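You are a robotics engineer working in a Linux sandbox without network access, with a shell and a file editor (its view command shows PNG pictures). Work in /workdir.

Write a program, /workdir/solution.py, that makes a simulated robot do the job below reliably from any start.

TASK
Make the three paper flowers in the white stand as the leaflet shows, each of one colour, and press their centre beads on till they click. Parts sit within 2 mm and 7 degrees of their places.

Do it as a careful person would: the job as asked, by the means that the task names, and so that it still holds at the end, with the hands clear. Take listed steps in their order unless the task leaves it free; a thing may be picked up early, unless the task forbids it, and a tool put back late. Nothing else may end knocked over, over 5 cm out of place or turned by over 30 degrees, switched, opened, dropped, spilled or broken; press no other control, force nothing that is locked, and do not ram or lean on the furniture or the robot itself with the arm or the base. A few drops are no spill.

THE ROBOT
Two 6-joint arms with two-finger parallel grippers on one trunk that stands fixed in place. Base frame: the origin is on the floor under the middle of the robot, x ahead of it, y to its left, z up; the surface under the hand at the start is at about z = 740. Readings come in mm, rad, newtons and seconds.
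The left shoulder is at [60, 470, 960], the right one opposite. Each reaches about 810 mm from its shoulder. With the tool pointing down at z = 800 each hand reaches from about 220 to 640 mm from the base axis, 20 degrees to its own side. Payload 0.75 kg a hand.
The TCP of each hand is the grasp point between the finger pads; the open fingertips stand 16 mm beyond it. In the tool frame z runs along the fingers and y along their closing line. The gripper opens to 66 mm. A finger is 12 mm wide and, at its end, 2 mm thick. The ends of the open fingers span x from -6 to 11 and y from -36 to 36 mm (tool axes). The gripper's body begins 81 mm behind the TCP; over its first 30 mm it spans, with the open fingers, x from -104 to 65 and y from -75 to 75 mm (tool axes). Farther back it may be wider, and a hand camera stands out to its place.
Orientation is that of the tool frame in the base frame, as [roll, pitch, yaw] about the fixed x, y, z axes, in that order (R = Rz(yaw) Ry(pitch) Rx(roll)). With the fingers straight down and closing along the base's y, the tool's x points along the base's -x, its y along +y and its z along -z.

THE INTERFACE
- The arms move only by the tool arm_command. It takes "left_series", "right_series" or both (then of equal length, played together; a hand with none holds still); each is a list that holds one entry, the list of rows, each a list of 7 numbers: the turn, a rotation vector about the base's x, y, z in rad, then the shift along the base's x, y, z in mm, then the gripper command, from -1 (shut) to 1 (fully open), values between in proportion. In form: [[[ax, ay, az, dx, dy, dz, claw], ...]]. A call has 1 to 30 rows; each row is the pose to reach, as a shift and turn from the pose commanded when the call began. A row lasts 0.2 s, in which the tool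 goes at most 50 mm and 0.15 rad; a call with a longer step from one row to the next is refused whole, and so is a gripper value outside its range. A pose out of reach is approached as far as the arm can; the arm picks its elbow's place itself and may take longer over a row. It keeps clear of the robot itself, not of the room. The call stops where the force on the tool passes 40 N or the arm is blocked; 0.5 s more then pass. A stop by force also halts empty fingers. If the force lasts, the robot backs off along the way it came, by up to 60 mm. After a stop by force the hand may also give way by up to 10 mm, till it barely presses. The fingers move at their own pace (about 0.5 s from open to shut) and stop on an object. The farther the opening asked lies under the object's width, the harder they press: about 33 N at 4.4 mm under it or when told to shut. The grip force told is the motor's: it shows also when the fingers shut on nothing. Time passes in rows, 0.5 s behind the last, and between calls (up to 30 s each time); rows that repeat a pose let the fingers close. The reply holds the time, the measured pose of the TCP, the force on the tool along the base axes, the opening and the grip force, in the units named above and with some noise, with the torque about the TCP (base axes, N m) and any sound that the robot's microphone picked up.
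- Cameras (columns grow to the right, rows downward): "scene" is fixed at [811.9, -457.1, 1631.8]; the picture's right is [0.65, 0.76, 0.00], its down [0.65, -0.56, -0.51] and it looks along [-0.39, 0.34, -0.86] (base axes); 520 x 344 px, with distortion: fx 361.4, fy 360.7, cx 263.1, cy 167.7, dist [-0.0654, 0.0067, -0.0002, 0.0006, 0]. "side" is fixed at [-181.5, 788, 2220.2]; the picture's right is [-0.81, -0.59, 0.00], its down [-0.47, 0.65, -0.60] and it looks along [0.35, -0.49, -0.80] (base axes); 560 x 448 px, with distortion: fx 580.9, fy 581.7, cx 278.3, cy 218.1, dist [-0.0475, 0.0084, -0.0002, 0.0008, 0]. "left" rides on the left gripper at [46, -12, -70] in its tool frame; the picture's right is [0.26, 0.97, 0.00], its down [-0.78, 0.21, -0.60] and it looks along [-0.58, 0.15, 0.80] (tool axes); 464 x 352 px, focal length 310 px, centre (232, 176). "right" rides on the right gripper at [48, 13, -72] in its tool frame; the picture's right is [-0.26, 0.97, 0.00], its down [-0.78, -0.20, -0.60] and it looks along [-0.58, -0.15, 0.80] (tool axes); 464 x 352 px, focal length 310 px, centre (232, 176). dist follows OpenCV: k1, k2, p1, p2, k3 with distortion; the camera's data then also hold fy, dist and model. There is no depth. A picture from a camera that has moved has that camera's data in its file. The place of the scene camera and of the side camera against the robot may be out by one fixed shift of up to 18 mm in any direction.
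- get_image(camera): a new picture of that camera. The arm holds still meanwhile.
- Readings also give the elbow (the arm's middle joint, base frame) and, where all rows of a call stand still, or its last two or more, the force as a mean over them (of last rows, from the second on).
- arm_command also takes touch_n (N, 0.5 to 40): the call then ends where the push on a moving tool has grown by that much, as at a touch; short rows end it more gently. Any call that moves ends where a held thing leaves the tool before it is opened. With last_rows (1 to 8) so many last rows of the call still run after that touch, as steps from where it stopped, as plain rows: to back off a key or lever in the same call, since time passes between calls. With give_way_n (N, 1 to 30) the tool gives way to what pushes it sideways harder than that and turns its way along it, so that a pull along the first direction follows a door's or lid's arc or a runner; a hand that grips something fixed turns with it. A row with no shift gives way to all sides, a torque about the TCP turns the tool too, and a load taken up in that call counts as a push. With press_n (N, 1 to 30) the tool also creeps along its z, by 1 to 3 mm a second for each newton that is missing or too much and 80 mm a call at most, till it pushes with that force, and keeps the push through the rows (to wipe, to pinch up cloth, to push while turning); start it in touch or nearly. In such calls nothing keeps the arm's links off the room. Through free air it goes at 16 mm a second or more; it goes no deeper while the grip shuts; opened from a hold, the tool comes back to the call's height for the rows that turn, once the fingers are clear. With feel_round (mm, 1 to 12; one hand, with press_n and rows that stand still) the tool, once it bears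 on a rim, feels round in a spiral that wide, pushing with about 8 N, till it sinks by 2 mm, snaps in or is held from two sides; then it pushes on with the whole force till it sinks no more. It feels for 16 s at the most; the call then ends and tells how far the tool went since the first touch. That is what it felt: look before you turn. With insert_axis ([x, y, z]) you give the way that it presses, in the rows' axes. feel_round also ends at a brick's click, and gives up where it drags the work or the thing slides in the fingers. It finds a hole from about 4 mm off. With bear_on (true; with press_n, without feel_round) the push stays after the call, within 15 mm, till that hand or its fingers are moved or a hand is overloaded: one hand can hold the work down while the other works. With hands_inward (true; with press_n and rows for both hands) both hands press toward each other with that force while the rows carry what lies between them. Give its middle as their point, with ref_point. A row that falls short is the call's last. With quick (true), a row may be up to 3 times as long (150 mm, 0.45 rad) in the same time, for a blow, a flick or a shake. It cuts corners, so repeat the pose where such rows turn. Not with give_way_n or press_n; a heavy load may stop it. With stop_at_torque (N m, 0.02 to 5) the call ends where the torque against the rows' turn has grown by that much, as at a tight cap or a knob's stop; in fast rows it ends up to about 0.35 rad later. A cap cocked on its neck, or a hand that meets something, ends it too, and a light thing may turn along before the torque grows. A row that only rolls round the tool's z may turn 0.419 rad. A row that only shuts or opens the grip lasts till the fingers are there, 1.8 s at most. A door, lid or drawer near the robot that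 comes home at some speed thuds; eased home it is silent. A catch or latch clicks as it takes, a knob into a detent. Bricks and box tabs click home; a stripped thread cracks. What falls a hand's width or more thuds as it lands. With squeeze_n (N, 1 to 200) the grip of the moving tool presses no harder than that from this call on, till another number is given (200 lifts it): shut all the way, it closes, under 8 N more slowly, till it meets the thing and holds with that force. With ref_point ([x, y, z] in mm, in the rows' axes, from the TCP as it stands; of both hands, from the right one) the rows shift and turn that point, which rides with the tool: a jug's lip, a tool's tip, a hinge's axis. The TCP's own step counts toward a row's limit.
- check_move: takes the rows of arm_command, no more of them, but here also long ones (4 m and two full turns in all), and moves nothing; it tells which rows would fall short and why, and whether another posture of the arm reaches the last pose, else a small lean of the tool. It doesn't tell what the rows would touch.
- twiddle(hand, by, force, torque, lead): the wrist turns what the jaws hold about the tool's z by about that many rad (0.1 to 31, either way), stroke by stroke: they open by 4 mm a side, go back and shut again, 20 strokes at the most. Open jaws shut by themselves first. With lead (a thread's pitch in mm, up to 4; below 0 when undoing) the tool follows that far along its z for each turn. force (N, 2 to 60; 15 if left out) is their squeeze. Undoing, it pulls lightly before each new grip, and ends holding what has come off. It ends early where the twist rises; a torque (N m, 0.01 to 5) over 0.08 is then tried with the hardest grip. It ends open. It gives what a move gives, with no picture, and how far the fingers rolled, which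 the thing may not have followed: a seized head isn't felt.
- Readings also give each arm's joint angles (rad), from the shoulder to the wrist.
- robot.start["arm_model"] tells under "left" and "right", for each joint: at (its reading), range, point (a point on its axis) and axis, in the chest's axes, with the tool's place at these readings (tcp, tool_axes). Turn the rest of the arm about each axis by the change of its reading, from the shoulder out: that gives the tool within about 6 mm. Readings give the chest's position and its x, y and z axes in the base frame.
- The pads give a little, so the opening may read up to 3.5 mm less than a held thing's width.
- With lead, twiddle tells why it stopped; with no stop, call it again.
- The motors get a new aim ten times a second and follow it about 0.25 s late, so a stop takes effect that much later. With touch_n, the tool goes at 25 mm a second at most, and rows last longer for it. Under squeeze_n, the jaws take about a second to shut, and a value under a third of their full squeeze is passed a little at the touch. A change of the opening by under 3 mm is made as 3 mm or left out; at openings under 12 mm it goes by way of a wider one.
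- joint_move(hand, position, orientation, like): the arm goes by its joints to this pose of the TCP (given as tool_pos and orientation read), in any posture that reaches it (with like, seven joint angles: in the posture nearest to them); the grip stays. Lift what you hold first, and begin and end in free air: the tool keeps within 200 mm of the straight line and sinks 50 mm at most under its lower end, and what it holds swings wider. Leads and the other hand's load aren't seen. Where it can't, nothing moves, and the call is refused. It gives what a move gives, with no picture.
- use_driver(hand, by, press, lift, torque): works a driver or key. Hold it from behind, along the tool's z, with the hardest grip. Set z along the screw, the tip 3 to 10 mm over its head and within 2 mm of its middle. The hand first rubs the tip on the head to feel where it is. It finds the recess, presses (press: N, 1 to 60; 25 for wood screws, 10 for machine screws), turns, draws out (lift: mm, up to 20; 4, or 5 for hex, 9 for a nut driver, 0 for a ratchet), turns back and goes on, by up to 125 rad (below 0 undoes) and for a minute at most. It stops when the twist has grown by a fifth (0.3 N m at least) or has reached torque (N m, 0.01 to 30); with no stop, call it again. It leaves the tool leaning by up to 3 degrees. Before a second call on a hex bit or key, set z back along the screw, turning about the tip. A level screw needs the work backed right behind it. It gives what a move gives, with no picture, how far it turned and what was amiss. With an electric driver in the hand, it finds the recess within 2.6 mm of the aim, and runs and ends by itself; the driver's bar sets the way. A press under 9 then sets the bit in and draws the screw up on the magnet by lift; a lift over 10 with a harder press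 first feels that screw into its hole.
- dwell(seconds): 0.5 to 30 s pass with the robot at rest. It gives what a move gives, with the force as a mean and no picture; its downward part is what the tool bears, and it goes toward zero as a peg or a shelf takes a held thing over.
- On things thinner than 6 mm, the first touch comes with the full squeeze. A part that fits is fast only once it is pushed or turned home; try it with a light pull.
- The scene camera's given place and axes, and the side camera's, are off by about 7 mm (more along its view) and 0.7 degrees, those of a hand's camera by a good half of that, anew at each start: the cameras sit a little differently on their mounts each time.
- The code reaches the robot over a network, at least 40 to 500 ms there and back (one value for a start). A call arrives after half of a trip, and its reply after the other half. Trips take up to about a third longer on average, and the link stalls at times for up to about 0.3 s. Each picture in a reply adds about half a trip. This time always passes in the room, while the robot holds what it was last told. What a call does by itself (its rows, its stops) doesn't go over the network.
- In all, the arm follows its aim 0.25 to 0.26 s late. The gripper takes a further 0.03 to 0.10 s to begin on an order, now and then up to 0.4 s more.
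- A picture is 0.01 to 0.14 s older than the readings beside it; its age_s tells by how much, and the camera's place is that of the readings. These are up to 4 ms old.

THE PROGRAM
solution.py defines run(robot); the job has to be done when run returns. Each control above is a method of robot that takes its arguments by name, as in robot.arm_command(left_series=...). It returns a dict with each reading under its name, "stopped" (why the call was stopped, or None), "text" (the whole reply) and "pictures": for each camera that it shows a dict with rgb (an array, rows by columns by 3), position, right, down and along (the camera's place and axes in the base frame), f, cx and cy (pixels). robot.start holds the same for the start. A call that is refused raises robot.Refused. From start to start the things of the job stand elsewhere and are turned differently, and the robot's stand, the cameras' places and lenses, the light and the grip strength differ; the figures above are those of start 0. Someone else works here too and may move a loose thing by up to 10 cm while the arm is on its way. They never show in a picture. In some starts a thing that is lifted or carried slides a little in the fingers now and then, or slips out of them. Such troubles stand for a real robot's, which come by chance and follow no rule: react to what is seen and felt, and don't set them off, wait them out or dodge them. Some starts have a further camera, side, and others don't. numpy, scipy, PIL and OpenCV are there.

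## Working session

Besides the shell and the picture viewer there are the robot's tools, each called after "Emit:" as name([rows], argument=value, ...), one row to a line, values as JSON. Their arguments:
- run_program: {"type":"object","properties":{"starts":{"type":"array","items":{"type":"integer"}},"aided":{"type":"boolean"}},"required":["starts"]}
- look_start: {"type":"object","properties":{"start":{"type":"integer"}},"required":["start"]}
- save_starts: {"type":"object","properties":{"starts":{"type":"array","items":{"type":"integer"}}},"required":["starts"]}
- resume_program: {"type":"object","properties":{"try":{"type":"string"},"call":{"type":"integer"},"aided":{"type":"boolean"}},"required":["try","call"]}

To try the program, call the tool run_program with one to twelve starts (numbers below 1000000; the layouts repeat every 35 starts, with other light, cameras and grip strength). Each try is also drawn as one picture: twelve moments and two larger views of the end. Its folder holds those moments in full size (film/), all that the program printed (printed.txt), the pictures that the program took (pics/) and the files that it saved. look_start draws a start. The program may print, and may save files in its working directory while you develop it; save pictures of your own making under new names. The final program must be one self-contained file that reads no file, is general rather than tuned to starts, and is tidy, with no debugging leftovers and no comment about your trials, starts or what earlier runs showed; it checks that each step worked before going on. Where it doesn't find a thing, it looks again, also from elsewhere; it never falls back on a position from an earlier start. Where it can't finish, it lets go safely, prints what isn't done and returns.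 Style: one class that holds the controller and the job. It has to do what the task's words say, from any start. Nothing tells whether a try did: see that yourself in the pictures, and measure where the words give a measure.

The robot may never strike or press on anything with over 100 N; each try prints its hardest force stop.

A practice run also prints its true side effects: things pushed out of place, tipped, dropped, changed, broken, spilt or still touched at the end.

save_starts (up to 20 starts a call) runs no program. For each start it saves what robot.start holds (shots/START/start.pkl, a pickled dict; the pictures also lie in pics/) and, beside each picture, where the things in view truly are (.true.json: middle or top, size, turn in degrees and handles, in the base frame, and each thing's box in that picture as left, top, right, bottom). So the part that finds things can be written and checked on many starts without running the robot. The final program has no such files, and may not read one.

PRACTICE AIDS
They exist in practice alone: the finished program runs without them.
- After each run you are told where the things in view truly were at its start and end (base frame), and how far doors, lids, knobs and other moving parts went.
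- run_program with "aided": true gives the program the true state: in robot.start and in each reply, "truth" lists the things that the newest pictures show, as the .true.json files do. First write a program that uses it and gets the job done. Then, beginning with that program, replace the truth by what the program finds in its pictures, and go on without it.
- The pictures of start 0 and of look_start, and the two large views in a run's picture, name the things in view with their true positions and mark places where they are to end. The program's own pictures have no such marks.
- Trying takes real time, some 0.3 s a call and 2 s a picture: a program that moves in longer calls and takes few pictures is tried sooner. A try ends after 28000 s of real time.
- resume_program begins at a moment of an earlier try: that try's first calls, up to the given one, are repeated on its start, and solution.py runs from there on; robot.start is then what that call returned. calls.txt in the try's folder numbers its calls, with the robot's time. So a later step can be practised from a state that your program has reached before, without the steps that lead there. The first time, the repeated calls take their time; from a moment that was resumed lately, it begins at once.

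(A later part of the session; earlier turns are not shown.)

View /workdir/view/a.png

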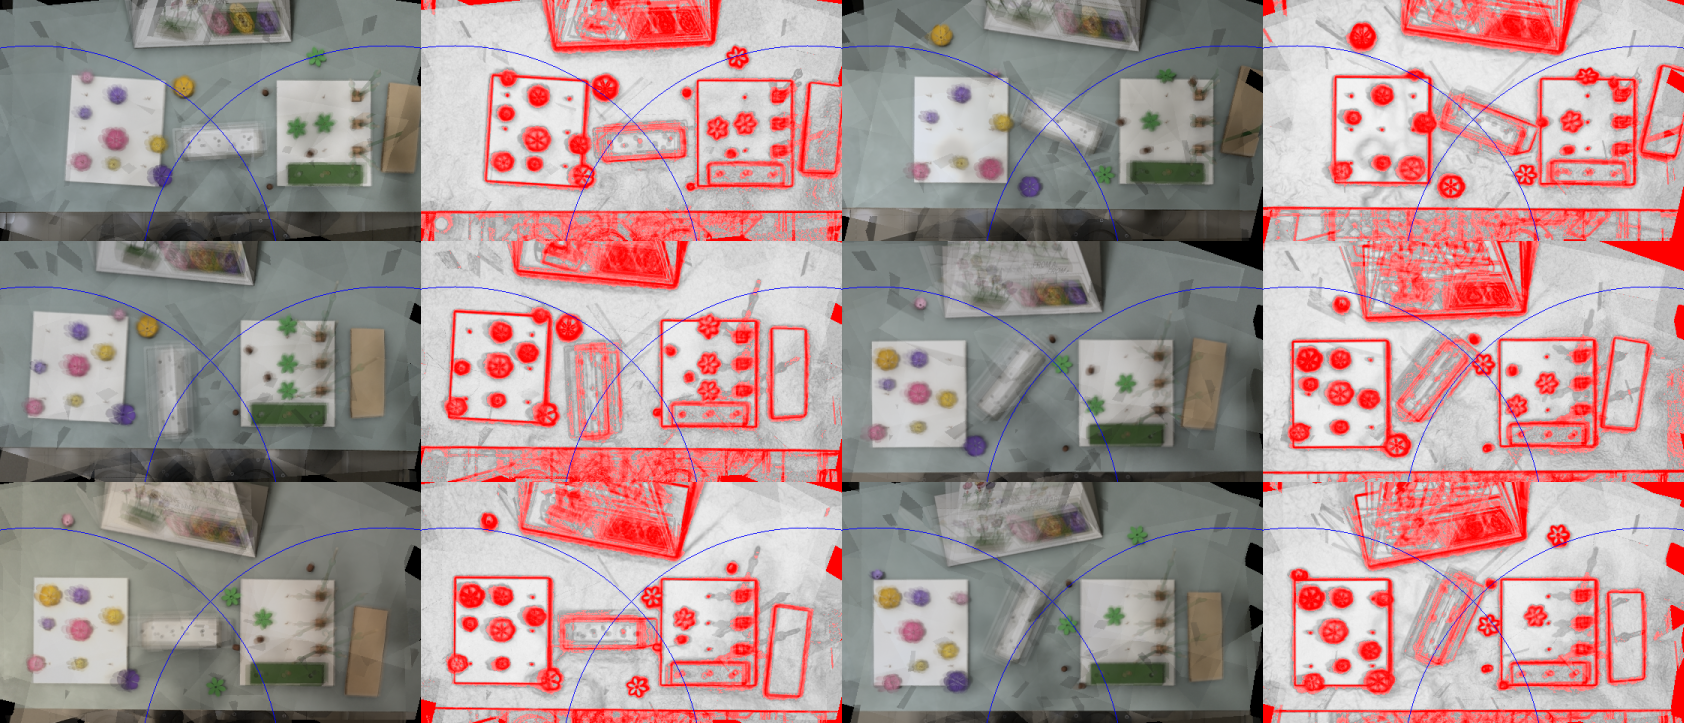

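```bash
cd /workdir && ls src dev states runs | head -120 && wc -l src/*.py && cat src/a_geometry.py src/b_shapes.py
```

```text
dev:
base.py
base2.py
cal1.pkl
cal1.py
cal2.py
cal3.py
e1.py
e10.py
e11.py
e12.py
e13.py
e14.py
e15.py
e2.py
e3.py
e4.py
e5.py
e6.py
e7.py
e8.py
e9.py
fake.py
gl.py
kin.py
lay.py
lg.py
mk.sh
mont.py
off.py
plot.py
rec.py
rect.py
shape.py
show.py
sum.py
t1.py
t10.py
t11.py
t12.py
t13.py
t14.py
t15.py
t16.py
t17.py
t18.py
t19.py
t2.py
t20.py
t21.py
t22.py
t23.py
t24.py
t25.py
t26.py
t27.py
t3.py
t4.py
t5.py
t6.py
t7.py
t8.py
t9.py
up.py
views.py
vis0.py

runs:
002_start1
004_start0
005_start0
006_start0
007_start0
008_start0
008_start3
009_start0
010_start0
010_start35
010_start70
011_start0
012_start0
013_start1
013_start23
013_start33
013_start8
013_start9
014_start0
014_start8
015_start0
015_start1
015_start13
015_start14
015_start18
015_start26
015_start3
015_start33
015_start5
015_start8
016_start0
017_start0
018_start0
019_start0
020_start0
021_start0
022_start0
023_start0
024_start0
024_start1
024_start26
024_start8

src:
a_geometry.py
b_shapes.py
c1_vision.py
c2_find.py
d_head.py
e_calib.py
f_move.py
g_stock.py
  172 src/a_geometry.py
  193 src/b_shapes.py
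  214 src/c1_vision.py
  280 src/c2_find.py
   37 src/d_head.py
  148 src/e_calib.py
  201 src/f_move.py
   43 src/g_stock.py
   43 src/h_plan.py
   66 src/i_skills.py
 1397 total
"""Assembles the three paper flowers in their stand.

Lengths are in mm and angles in rad; a pose is a 4 x 4 matrix in the base frame.
"""
from types import SimpleNamespace as Record

import cv2
import numpy as np
from scipy.optimize import least_squares
from scipy.spatial.transform import Rotation

# ---------------------------------------------------------------- the robot

SIDES = ("left", "right")
MIRROR = {"left": 1.0, "right": -1.0}
SHOULDER = {side: np.array([60.0, 470.0 * MIRROR[side], 960.0]) for side in SIDES}
LINKS = np.array([305.85, 300.0, 199.75])
ELBOW_KINK = np.arctan2(59.55, 300)
TOOL_AXES = np.array([[0.0, 0.0, 1.0], [0.0, 1.0, 0.0], [-1.0, 0.0, 0.0]])
UP = np.array([0.0, 0.0, 1.0])
OPEN = 66.0
TABLE_Z = 740.0
BOARD_Z = 748.0
# The joint angles that are used: short of the stops, of a straight elbow and of a straight wrist.
JOINT_LOW = np.array([-2.0, -2.4, 0.36, -2.0, 0.28, -2.98])
JOINT_HIGH = np.array([2.0, -0.175, 2.6, 2.0, 2.12, 2.98])


def rotation(axis, angle):
    """Rotation matrices about the x (0), y (1) or z (2) axis."""
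    angle = np.asarray(angle, float)
    i, j = (axis + 1) % 3, (axis + 2) % 3
    matrix = np.zeros(angle.shape + (3, 3))
    matrix[..., axis, axis] = 1
    matrix[..., i, i] = matrix[..., j, j] = np.cos(angle)
    matrix[..., j, i] = np.sin(angle)
    matrix[..., i, j] = -np.sin(angle)
    return matrix


def turn(vector):
    return Rotation.from_rotvec(vector).as_matrix()


def turn_between(start, end):
    """The rotation vector that takes one pose's orientation to another's."""
    return Rotation.from_matrix(end[:3, :3] @ start[:3, :3].T).as_rotvec()


def frame(position=(0.0, 0.0, 0.0), axes=np.eye(3)):
    position, axes = np.asarray(position, float), np.asarray(axes, float)
    pose = np.zeros(np.broadcast_shapes(position.shape[:-1], axes.shape[:-2]) + (4, 4))
    pose[..., :3, :3], pose[..., :3, 3], pose[..., 3, 3] = axes, position, 1
    return pose


def invert(pose):
    axes = np.swapaxes(pose[..., :3, :3], -1, -2)
    return frame(-(axes @ pose[..., :3, 3:])[..., 0], axes)


def apply(pose, points):
    points = np.asarray(points, float)
    if points.ndim == 1:
        return pose[..., :3, :3] @ points + pose[..., :3, 3]
    return points @ np.swapaxes(pose[..., :3, :3], -1, -2) + pose[..., None, :3, 3]


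def shifted(pose, shift):
    return frame(pose[..., :3, 3] + shift, pose[..., :3, :3])


def length(vectors):
    return np.linalg.norm(vectors, axis=-1)


def unit(vectors):
    return vectors / length(vectors)[..., None]


def wrap(angle, period=2 * np.pi):
    return (angle + period / 2) % period - period / 2


def heading(vector):
    return np.arctan2(vector[..., 1], vector[..., 0])


def leaning(azimuth, tilt):
    """Tool axes with the fingers tilted toward the azimuth and the camera on their upper side."""
    return rotation(2, azimuth) @ rotation(1, -np.asarray(tilt)) @ np.diag([1.0, -1.0, -1.0])


def forward(side, joints, links=LINKS):
    """The tool's pose for waist, shoulder, elbow, forearm roll, wrist pitch and tool roll."""
    q = np.moveaxis(np.asarray(joints, float), -1, 0)
    waist = rotation(2, q[0])
    upper, fore = waist @ rotation(1, q[1]), waist @ rotation(1, q[1] + q[2])
    axes = fore @ rotation(0, q[3]) @ rotation(1, q[4]) @ rotation(0, q[5]) @ TOOL_AXES
    reach = links[0] * upper[..., 0] + links[1] * fore[..., 0] + links[2] * axes[..., 2]
    return frame(SHOULDER[side] + reach, axes)


def inverse(side, pose, links=LINKS):
    """Joint angles for a pose; one that is out of reach gives a straight elbow."""
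    wrist = pose[..., :3, 3] - links[2] * pose[..., :3, 2] - SHOULDER[side]
    cosine = (length(wrist) ** 2 - links[0] ** 2 - links[1] ** 2) / (2 * links[0] * links[1])
    bend = np.arccos(np.clip(cosine, -1, 1))
    rise = (np.arctan2(wrist[..., 2], length(wrist[..., :2]))
            + np.arctan2(links[1] * np.sin(bend), links[0] + links[1] * np.cos(bend)))
    fore = rotation(2, heading(wrist)) @ rotation(1, bend - rise)
    m = np.swapaxes(fore, -1, -2) @ pose[..., :3, :3] @ TOOL_AXES.T
    return np.stack([heading(wrist), -rise, bend, np.arctan2(m[..., 1, 0], -m[..., 2, 0]),
                     np.arccos(np.clip(m[..., 0, 0], -1, 1)), np.arctan2(m[..., 0, 1], m[..., 0, 2])], -1)


def joint_readings(side, q):
    """The robot's own seven joint readings for the six angles used here."""
    sign = -MIRROR[side]
    return [float(a) for a in (sign * q[0], q[1] + np.pi / 2 - ELBOW_KINK, 0, q[2] + ELBOW_KINK,
                               sign * q[3], q[4], sign * q[5])]


def jacobian(side, joints):
    """How the tool's place (3) and orientation (3) change with each joint."""
    here, nudged = forward(side, joints), forward(side, joints + 1e-5 * np.eye(6))
    turns = Rotation.from_matrix(nudged[:, :3, :3] @ here[:3, :3].T).as_rotvec()
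    return np.c_[nudged[:, :3, 3] - here[:3, 3], turns].T / 1e-5


def read_joints(reply, side):
    """The six joint angles, with their coarse steps filled in from the tool's finer position."""
    a, sign = reply[side + "_joint angles"], -MIRROR[side]
    joints = np.array([sign * a[0], a[1] - np.pi / 2 + ELBOW_KINK, a[3] - ELBOW_KINK, sign * a[4], a[5], sign * a[6]])
    gap = reply[side + "_tool_pos"] - forward(side, joints)[:3, 3]
    return joints + np.linalg.pinv(jacobian(side, joints)[:3], 1e-3) @ gap


def strain(joints, slack=0.0):
    """Grows as a posture nears the end of what the arm does well; infinite beyond it and the slack."""
    spare = np.minimum(joints - JOINT_LOW, JOINT_HIGH - joints) + slack
    cost = np.exp(-np.maximum(spare, 0) / [0.1, 0.04, 0.15, 0.5, 0.15, 0.05]).sum(-1)
    return np.where(spare.min(-1) > 0, cost, np.inf)


def within_reach(side, pose):
    """The pose, drawn back toward the shoulder as far as its reach needs."""
    wrist = pose[:3, 3] - LINKS[2] * pose[:3, 2] - SHOULDER[side]
    excess = length(wrist[:2]) - np.sqrt(585 ** 2 - wrist[2] ** 2)
    return shifted(pose, -max(excess, 0) * unit(wrist * [1, 1, 0]))


def joint_loads(side, joints):
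    """By how much the arm's weight makes each joint lead its command, and how much friction can add or take."""
    fore = LINKS[1] * np.cos(joints[1] + joints[2])
    wrist = fore + LINKS[0] * np.cos(joints[1])
    sag = [0, 0.0366 * wrist, 0.0247 * fore, 0, 0, 0] - jacobian(side, joints)[2] * [0, 0.0052, 0.0106, 0.032, 0.0233, 0]
    return sag / 1000, np.array([4.5, 2.7 + 0.0208 * wrist, 8.2, 2.0, 2.1, 4.8]) / 1000


def after_friction(joints, commands, band, seconds):
    """Where joints with dry friction come to rest under new commands: the mean and the variance.

    A joint sticks, and only creeps, while its lead over the command is within the band.
    """
    middle, half = band.mean(0), (band[1] - band[0]) / 2
    pull = joints - commands - middle
    slips = 0.5 + 0.5 * np.tanh((np.abs(pull) - 1.2 * half) / (0.05 * half + 0.0014))
    stuck, slid = pull * np.exp(-seconds / 20), np.sign(pull) * half * np.exp(-max(seconds - 1.2, 0) / 20)
    scatter = np.array([1.1, 1.5, 2.2, 1.0, 1.2, 1.5]) / 1000
    return (commands + middle + stuck + slips * (slid - stuck),
            slips * scatter ** 2 + slips * (1 - slips) * (slid - stuck) ** 2)

# ---------------------------------------------------------------- the parts

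# Each colour's hue (degrees) and least strength in the plane of log(red / green) and log(blue / green).
TINTS = {"purple": (66, 0.17), "pink": (24, 0.16), "yellow": (-78, 0.31), "green": (-126, 0.25),
         "wood": (-48, 0.2), "brown": (-39, 0.22)}
COLOURS = ("pink", "yellow", "purple")
SIXTH = np.pi / 3
STAND_Z = 787.0
CARD_Z = 756.0
BOARD_HALF = (140.0, 125.0)
PEGS = (((-88, 0, 88), (-82, 0, 82)), ((-44, 26, 96), (0,)))
PITCH = 70.0
RECESS = 3.0
STEM = 126.0
SHOULDER_Z = 100.0
BLOCK = 22.0


def ring(radius, height, x=0.0, count=24):
    angles = np.arange(count) * 2 * np.pi / count
    return np.stack([x + radius * np.cos(angles), radius * np.sin(angles), np.full(count, float(height))], 1)


def rings(*profile):
    return np.concatenate([ring(radius, height) for radius, height in profile])


def box_corners(xs, ys, zs):
    return np.array([(x, y, z) for x in xs for y in ys for z in zs], float)


def balls(points, radius):
    return np.c_[points, np.full(len(points), float(radius))]


def make_shape(solids, sheets=(), holes=(), **facts):
    """A silhouette model: convex solids, thin sheets (polygons) and holes (pairs of rings).

    Its balls (x, y, z, radius), given among the facts, stand for it as an obstacle.
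    """
    pieces = [*solids, *sheets, *(rim for hole in holes for rim in hole)]
    points = np.concatenate(pieces)
    low, high = points.min(0), points.max(0)
    return Record(points=points, cuts=np.cumsum([len(piece) for piece in pieces])[:-1],
                  solids=len(solids), sheets=len(sheets), centre=(low + high) / 2,
                  size=float((high - low).max()), **facts)


def petal_shape(radii, half_angles, heights, hub):
    """Six petals, the first along x, round a hub with a hole."""
    sheets = []
    for k in range(6):
        angles = k * SIXTH + np.outer(half_angles, np.linspace(-1, 1, 5))
        grid = np.stack([radii[:, None] * np.cos(angles), radii[:, None] * np.sin(angles),
                         np.broadcast_to(heights[:, None], angles.shape)], -1)
        sheets += [np.concatenate([inner, outer[::-1]]) for inner, outer in zip(grid, grid[1:])]
    body = np.r_[balls(ring(radii[-1] - 2, heights[-1] - 2, count=30), 2),
                 balls(ring(radii[4] - 2, heights[4] - 1, count=18), 2), balls(ring(4, 3, count=3), 3)]
    return make_shape([rings((7, 0), (7, hub))], sheets, [(ring(2.95, 0), ring(2.95, hub))],
                      radius=radii[-1], height=max(heights[-1], hub), hub=hub, balls=body)


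def cup_shape(radius, height, foot, curve, slit, corner, bluntness, bulge):
    t = np.array([0, .2, .4, .58, .7, .8, .88, .94, .98, 1])
    radii = 6.5 + (radius - 6.5) * (t + bulge * t * (1 - t))
    gap = np.interp(t, [0, corner], [slit, slit / 4])
    rounding = np.sqrt(np.clip(1 - np.clip((t - corner) / (1 - corner), 0, 1) ** bluntness, 0, 1))
    return petal_shape(radii, (SIXTH / 2 - gap / 2 / radii) * rounding, foot + (height - foot) * t ** curve, 5.0)


def collar_shape():
    t = np.array([0, .15, .3, .5, .65, .78, .87, .94, .98, 1])
    along = 6.5 + 20.5 * t
    across = 6.62 * np.clip(np.sin(np.pi * (0.07 + 0.93 * t)), 0, 1) ** 0.47
    return petal_shape(np.hypot(along, across), np.arctan2(across, along), 6 + 1.8 * t ** 2, 7.8)


def bead_shape(radius=7.5, waist=11.0, height=18.5):
    dome = [(radius * np.cos(a), waist + (height - waist) * np.sin(a)) for a in np.linspace(0, 1.45, 7)]
    return make_shape([rings((radius - 0.2, 0), (radius, 0.4), *dome)], radius=radius, height=height,
                      balls=balls(box_corners([0], [0], [6.5, 11.5]), 8))


def stem_shape():
    """The green stalk; its wooden pin counts as an obstacle only."""
    solids = [rings((3.1, 0), (3.5, 0.5), (3.5, 92)), rings((3.5, 92), (7, SHOULDER_Z - 0.5), (7, SHOULDER_Z))]
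    body = np.r_[balls(box_corners([0], [0], np.arange(3, STEM, 6)), 3.7), [[0, 0, SHOULDER_Z - 3, 7]]]
    return make_shape(solids, radius=3.5, height=STEM, balls=body)


def card_shape():
    holes = [(ring(5.5, 0, x), ring(5.5, 3, x)) for x in (-PITCH, 0, PITCH)]
    return make_shape([box_corners((-98, 98), (-27, 27), (0, 3))], holes=holes, radius=27.0, height=3.0,
                      balls=balls(box_corners(np.linspace(-95, 95, 25), np.linspace(-24, 24, 5), [0]), 3.5))


def stand_shape():
    """The stand, with its origin in the middle of its top."""
    xs, ys, zs = np.linspace(-101, 101, 26), np.linspace(-30, 30, 9), (-4, -16, -28, -40)
    body = np.r_[box_corners(xs, ys[[0, -1]], zs), box_corners(xs[[0, -1]], ys[1:-1], zs), box_corners(xs[1:-1:2], ys[2:-2:2], [-4])]
    return make_shape([box_corners((-105, 105), (-34, 34), (-1, 0))], balls=balls(body, 4.5))


SHAPES = {
    "stand": stand_shape(),
    "card": card_shape(),
    "stem": stem_shape(),
    "bead": bead_shape(),
    "collar": collar_shape(),
    "large": cup_shape(28.0, 13, 2.08, 2.04, 2.0, 0.48, 4.07, 0.60),
    "middle": cup_shape(21.5, 13, 1.77, 2.01, 1.1, 0.51, 3.47, 0.55),
    "small": cup_shape(15.5, 12, 2.45, 2.34, 1.0, 0.58, 3.51, 0.47),
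}
CUPS = ("large", "middle", "small")


def as_balls(kind, pose):
    body = SHAPES[kind].balls
    return np.c_[apply(pose, body[:, :3]), body[:, 3]]


def finger_shape(opening, roots=True):
    """Both fingers in the tool frame: a wedge each, and the block that it grows from."""
    pieces = [np.r_[box_corners((-1.4, 8.7), (0, 0.2), (16,)), box_corners((-18.9, 18.7), (4.5, 22.1), (-34,))]]
    if roots:
        pieces.append(np.r_[box_corners((-15, 20), (7, 37), (-32,)), box_corners((-15, 29), (7, 37), (-52,))])
    return make_shape([(piece + [0, opening / 2, 0]) * [1, sign, 1] for piece in pieces for sign in (1, -1)])

# The hand behind the fingers, as boxes (x from, x to, half width, z from, z to): slides, camera, bracket, wrist.
HAND_BOXES = ((-32, 32, 75, -115, -78), (20, 68, 36, -115, -60), (-106, -20, 26, -142, -88), (-45, 45, 50, -245, -111))


def hand_gap(points, opening):
    """At least how far points, given in the tool frame, lie from the hand."""
    x, y, z = points[..., 0], np.abs(points[..., 1]), points[..., 2]
    back, out = 16 - z, y - opening / 2
    gap = np.max([-back, back - 52, 0.98 * (x - 8.7 - 0.2 * back), 0.94 * (-1.4 - 0.35 * back - x),
                  -out, 0.92 * (out - 2 - 0.41 * back)], 0)
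    for x0, x1, half, z0, z1 in ((-19, 29, opening / 2 + 37, -80, -32), *HAND_BOXES):
        beyond = np.maximum([np.maximum(x0 - x, x - x1), y - half, np.maximum(z0 - z, z - z1)], 0)
        gap = np.minimum(gap, np.sqrt((beyond ** 2).sum(0)))
    return gap


def hand_corners(opening):
    boxes = ((-19, 29, opening / 2 + 37, -80, -32), *HAND_BOXES)
    return np.concatenate([box_corners((x0, x1), (-half, half), (z0, z1)) for x0, x1, half, z0, z1 in boxes])


def finger_ends(opening):
    """Corners of the two fingertips and of the fingers a little way up, finger by finger."""
    corners = np.r_[box_corners((-1.4, 8.7), (0, 2), (16,)), box_corners((-4.9, 10.7), (0, 6), (6,))] + [0, opening / 2, 0]
    return np.array([corners, corners * [1, -1, 1]])



def pinch_point(tilt, depth):
    """The middle of the fingers' faces at a height above their lowest corner, in the frame of the tilted tool."""
    outline = np.array([[-18.9, 0, -34], [-1.4, 0, 16], [8.7, 0, 16], [18.7, 0, -34], [-18.9, 0, -34]])
    heights = outline @ leaning(0, tilt)[2]
    heights -= heights.min() + depth
    return np.mean([a + (b - a) * ha / (ha - hb)
                    for a, b, ha, hb in zip(outline, outline[1:], heights, heights[1:]) if ha * hb < 0], 0)


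def grasp_table(places, spins, tilts, depths, width, squeeze, turns):
    """Ways to hold a part: tool poses in its frame, each with a cost.

    Places (x and z on the part), tilts (degrees) and depths (of the fingertips under the place) map to costs.
    Turns is how many times the part looks the same in a full turn.
    """
    poses, costs = [], []
    for (x, z), place_cost in places.items():
        for tilt, tilt_cost in tilts.items():
            for depth, depth_cost in depths.items():
                hold = frame([x, 0, z], leaning(np.radians(spins), np.radians(tilt)))
                poses += list(hold @ frame(-pinch_point(np.radians(tilt), depth)))
                costs += [place_cost + tilt_cost + depth_cost] * len(spins)
    return Record(poses=np.array(poses), costs=np.array(costs), width=width, squeeze=squeeze,
                  symmetry=frame(axes=rotation(2, np.arange(turns) * 2 * np.pi / turns)))


PETAL_TILTS = {30: 0, 23: 0.15, 37: 0.15, 15: 0.6, 43: 0.6, 50: 1.2, 5: 1.5, 60: 2.5, -10: 3}
GRASPS = {
    "card": grasp_table({(0, 1.5): 0, (25, 1.5): 0.5, (-25, 1.5): 0.5}, (0, 180),
                        {20: 0, 10: 0.1, 30: 0.1, 0: 0.4, 38: 0.5, -15: 1, -30: 1.5, -42: 2}, {4: 0}, 54, 6, 2),
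    "stem": grasp_table({(0, 80): 0}, range(0, 360, 15), {55: 0, 48: 0.3, 62: 0.3, 70: 0.8}, {10: 0}, 7, 15, 24),
    "bead": grasp_table({(0, 9): 0}, range(0, 360, 15), {30: 0, 22: 0.2, 38: 0.2, 45: 0.8}, {5: 0}, 15, 15, 24),
    "collar": grasp_table({(0, 7.3): 0}, range(30, 360, 60), PETAL_TILTS, {4.5: 0, 3: 1}, 54, 5, 6),
    **{kind: grasp_table({(0, SHAPES[kind].height - 1): 0}, range(0, 360, 30), PETAL_TILTS, {7: 0, 4: 0.7}, 2 * SHAPES[kind].radius, 5, 6)
       for kind in CUPS},
}
```

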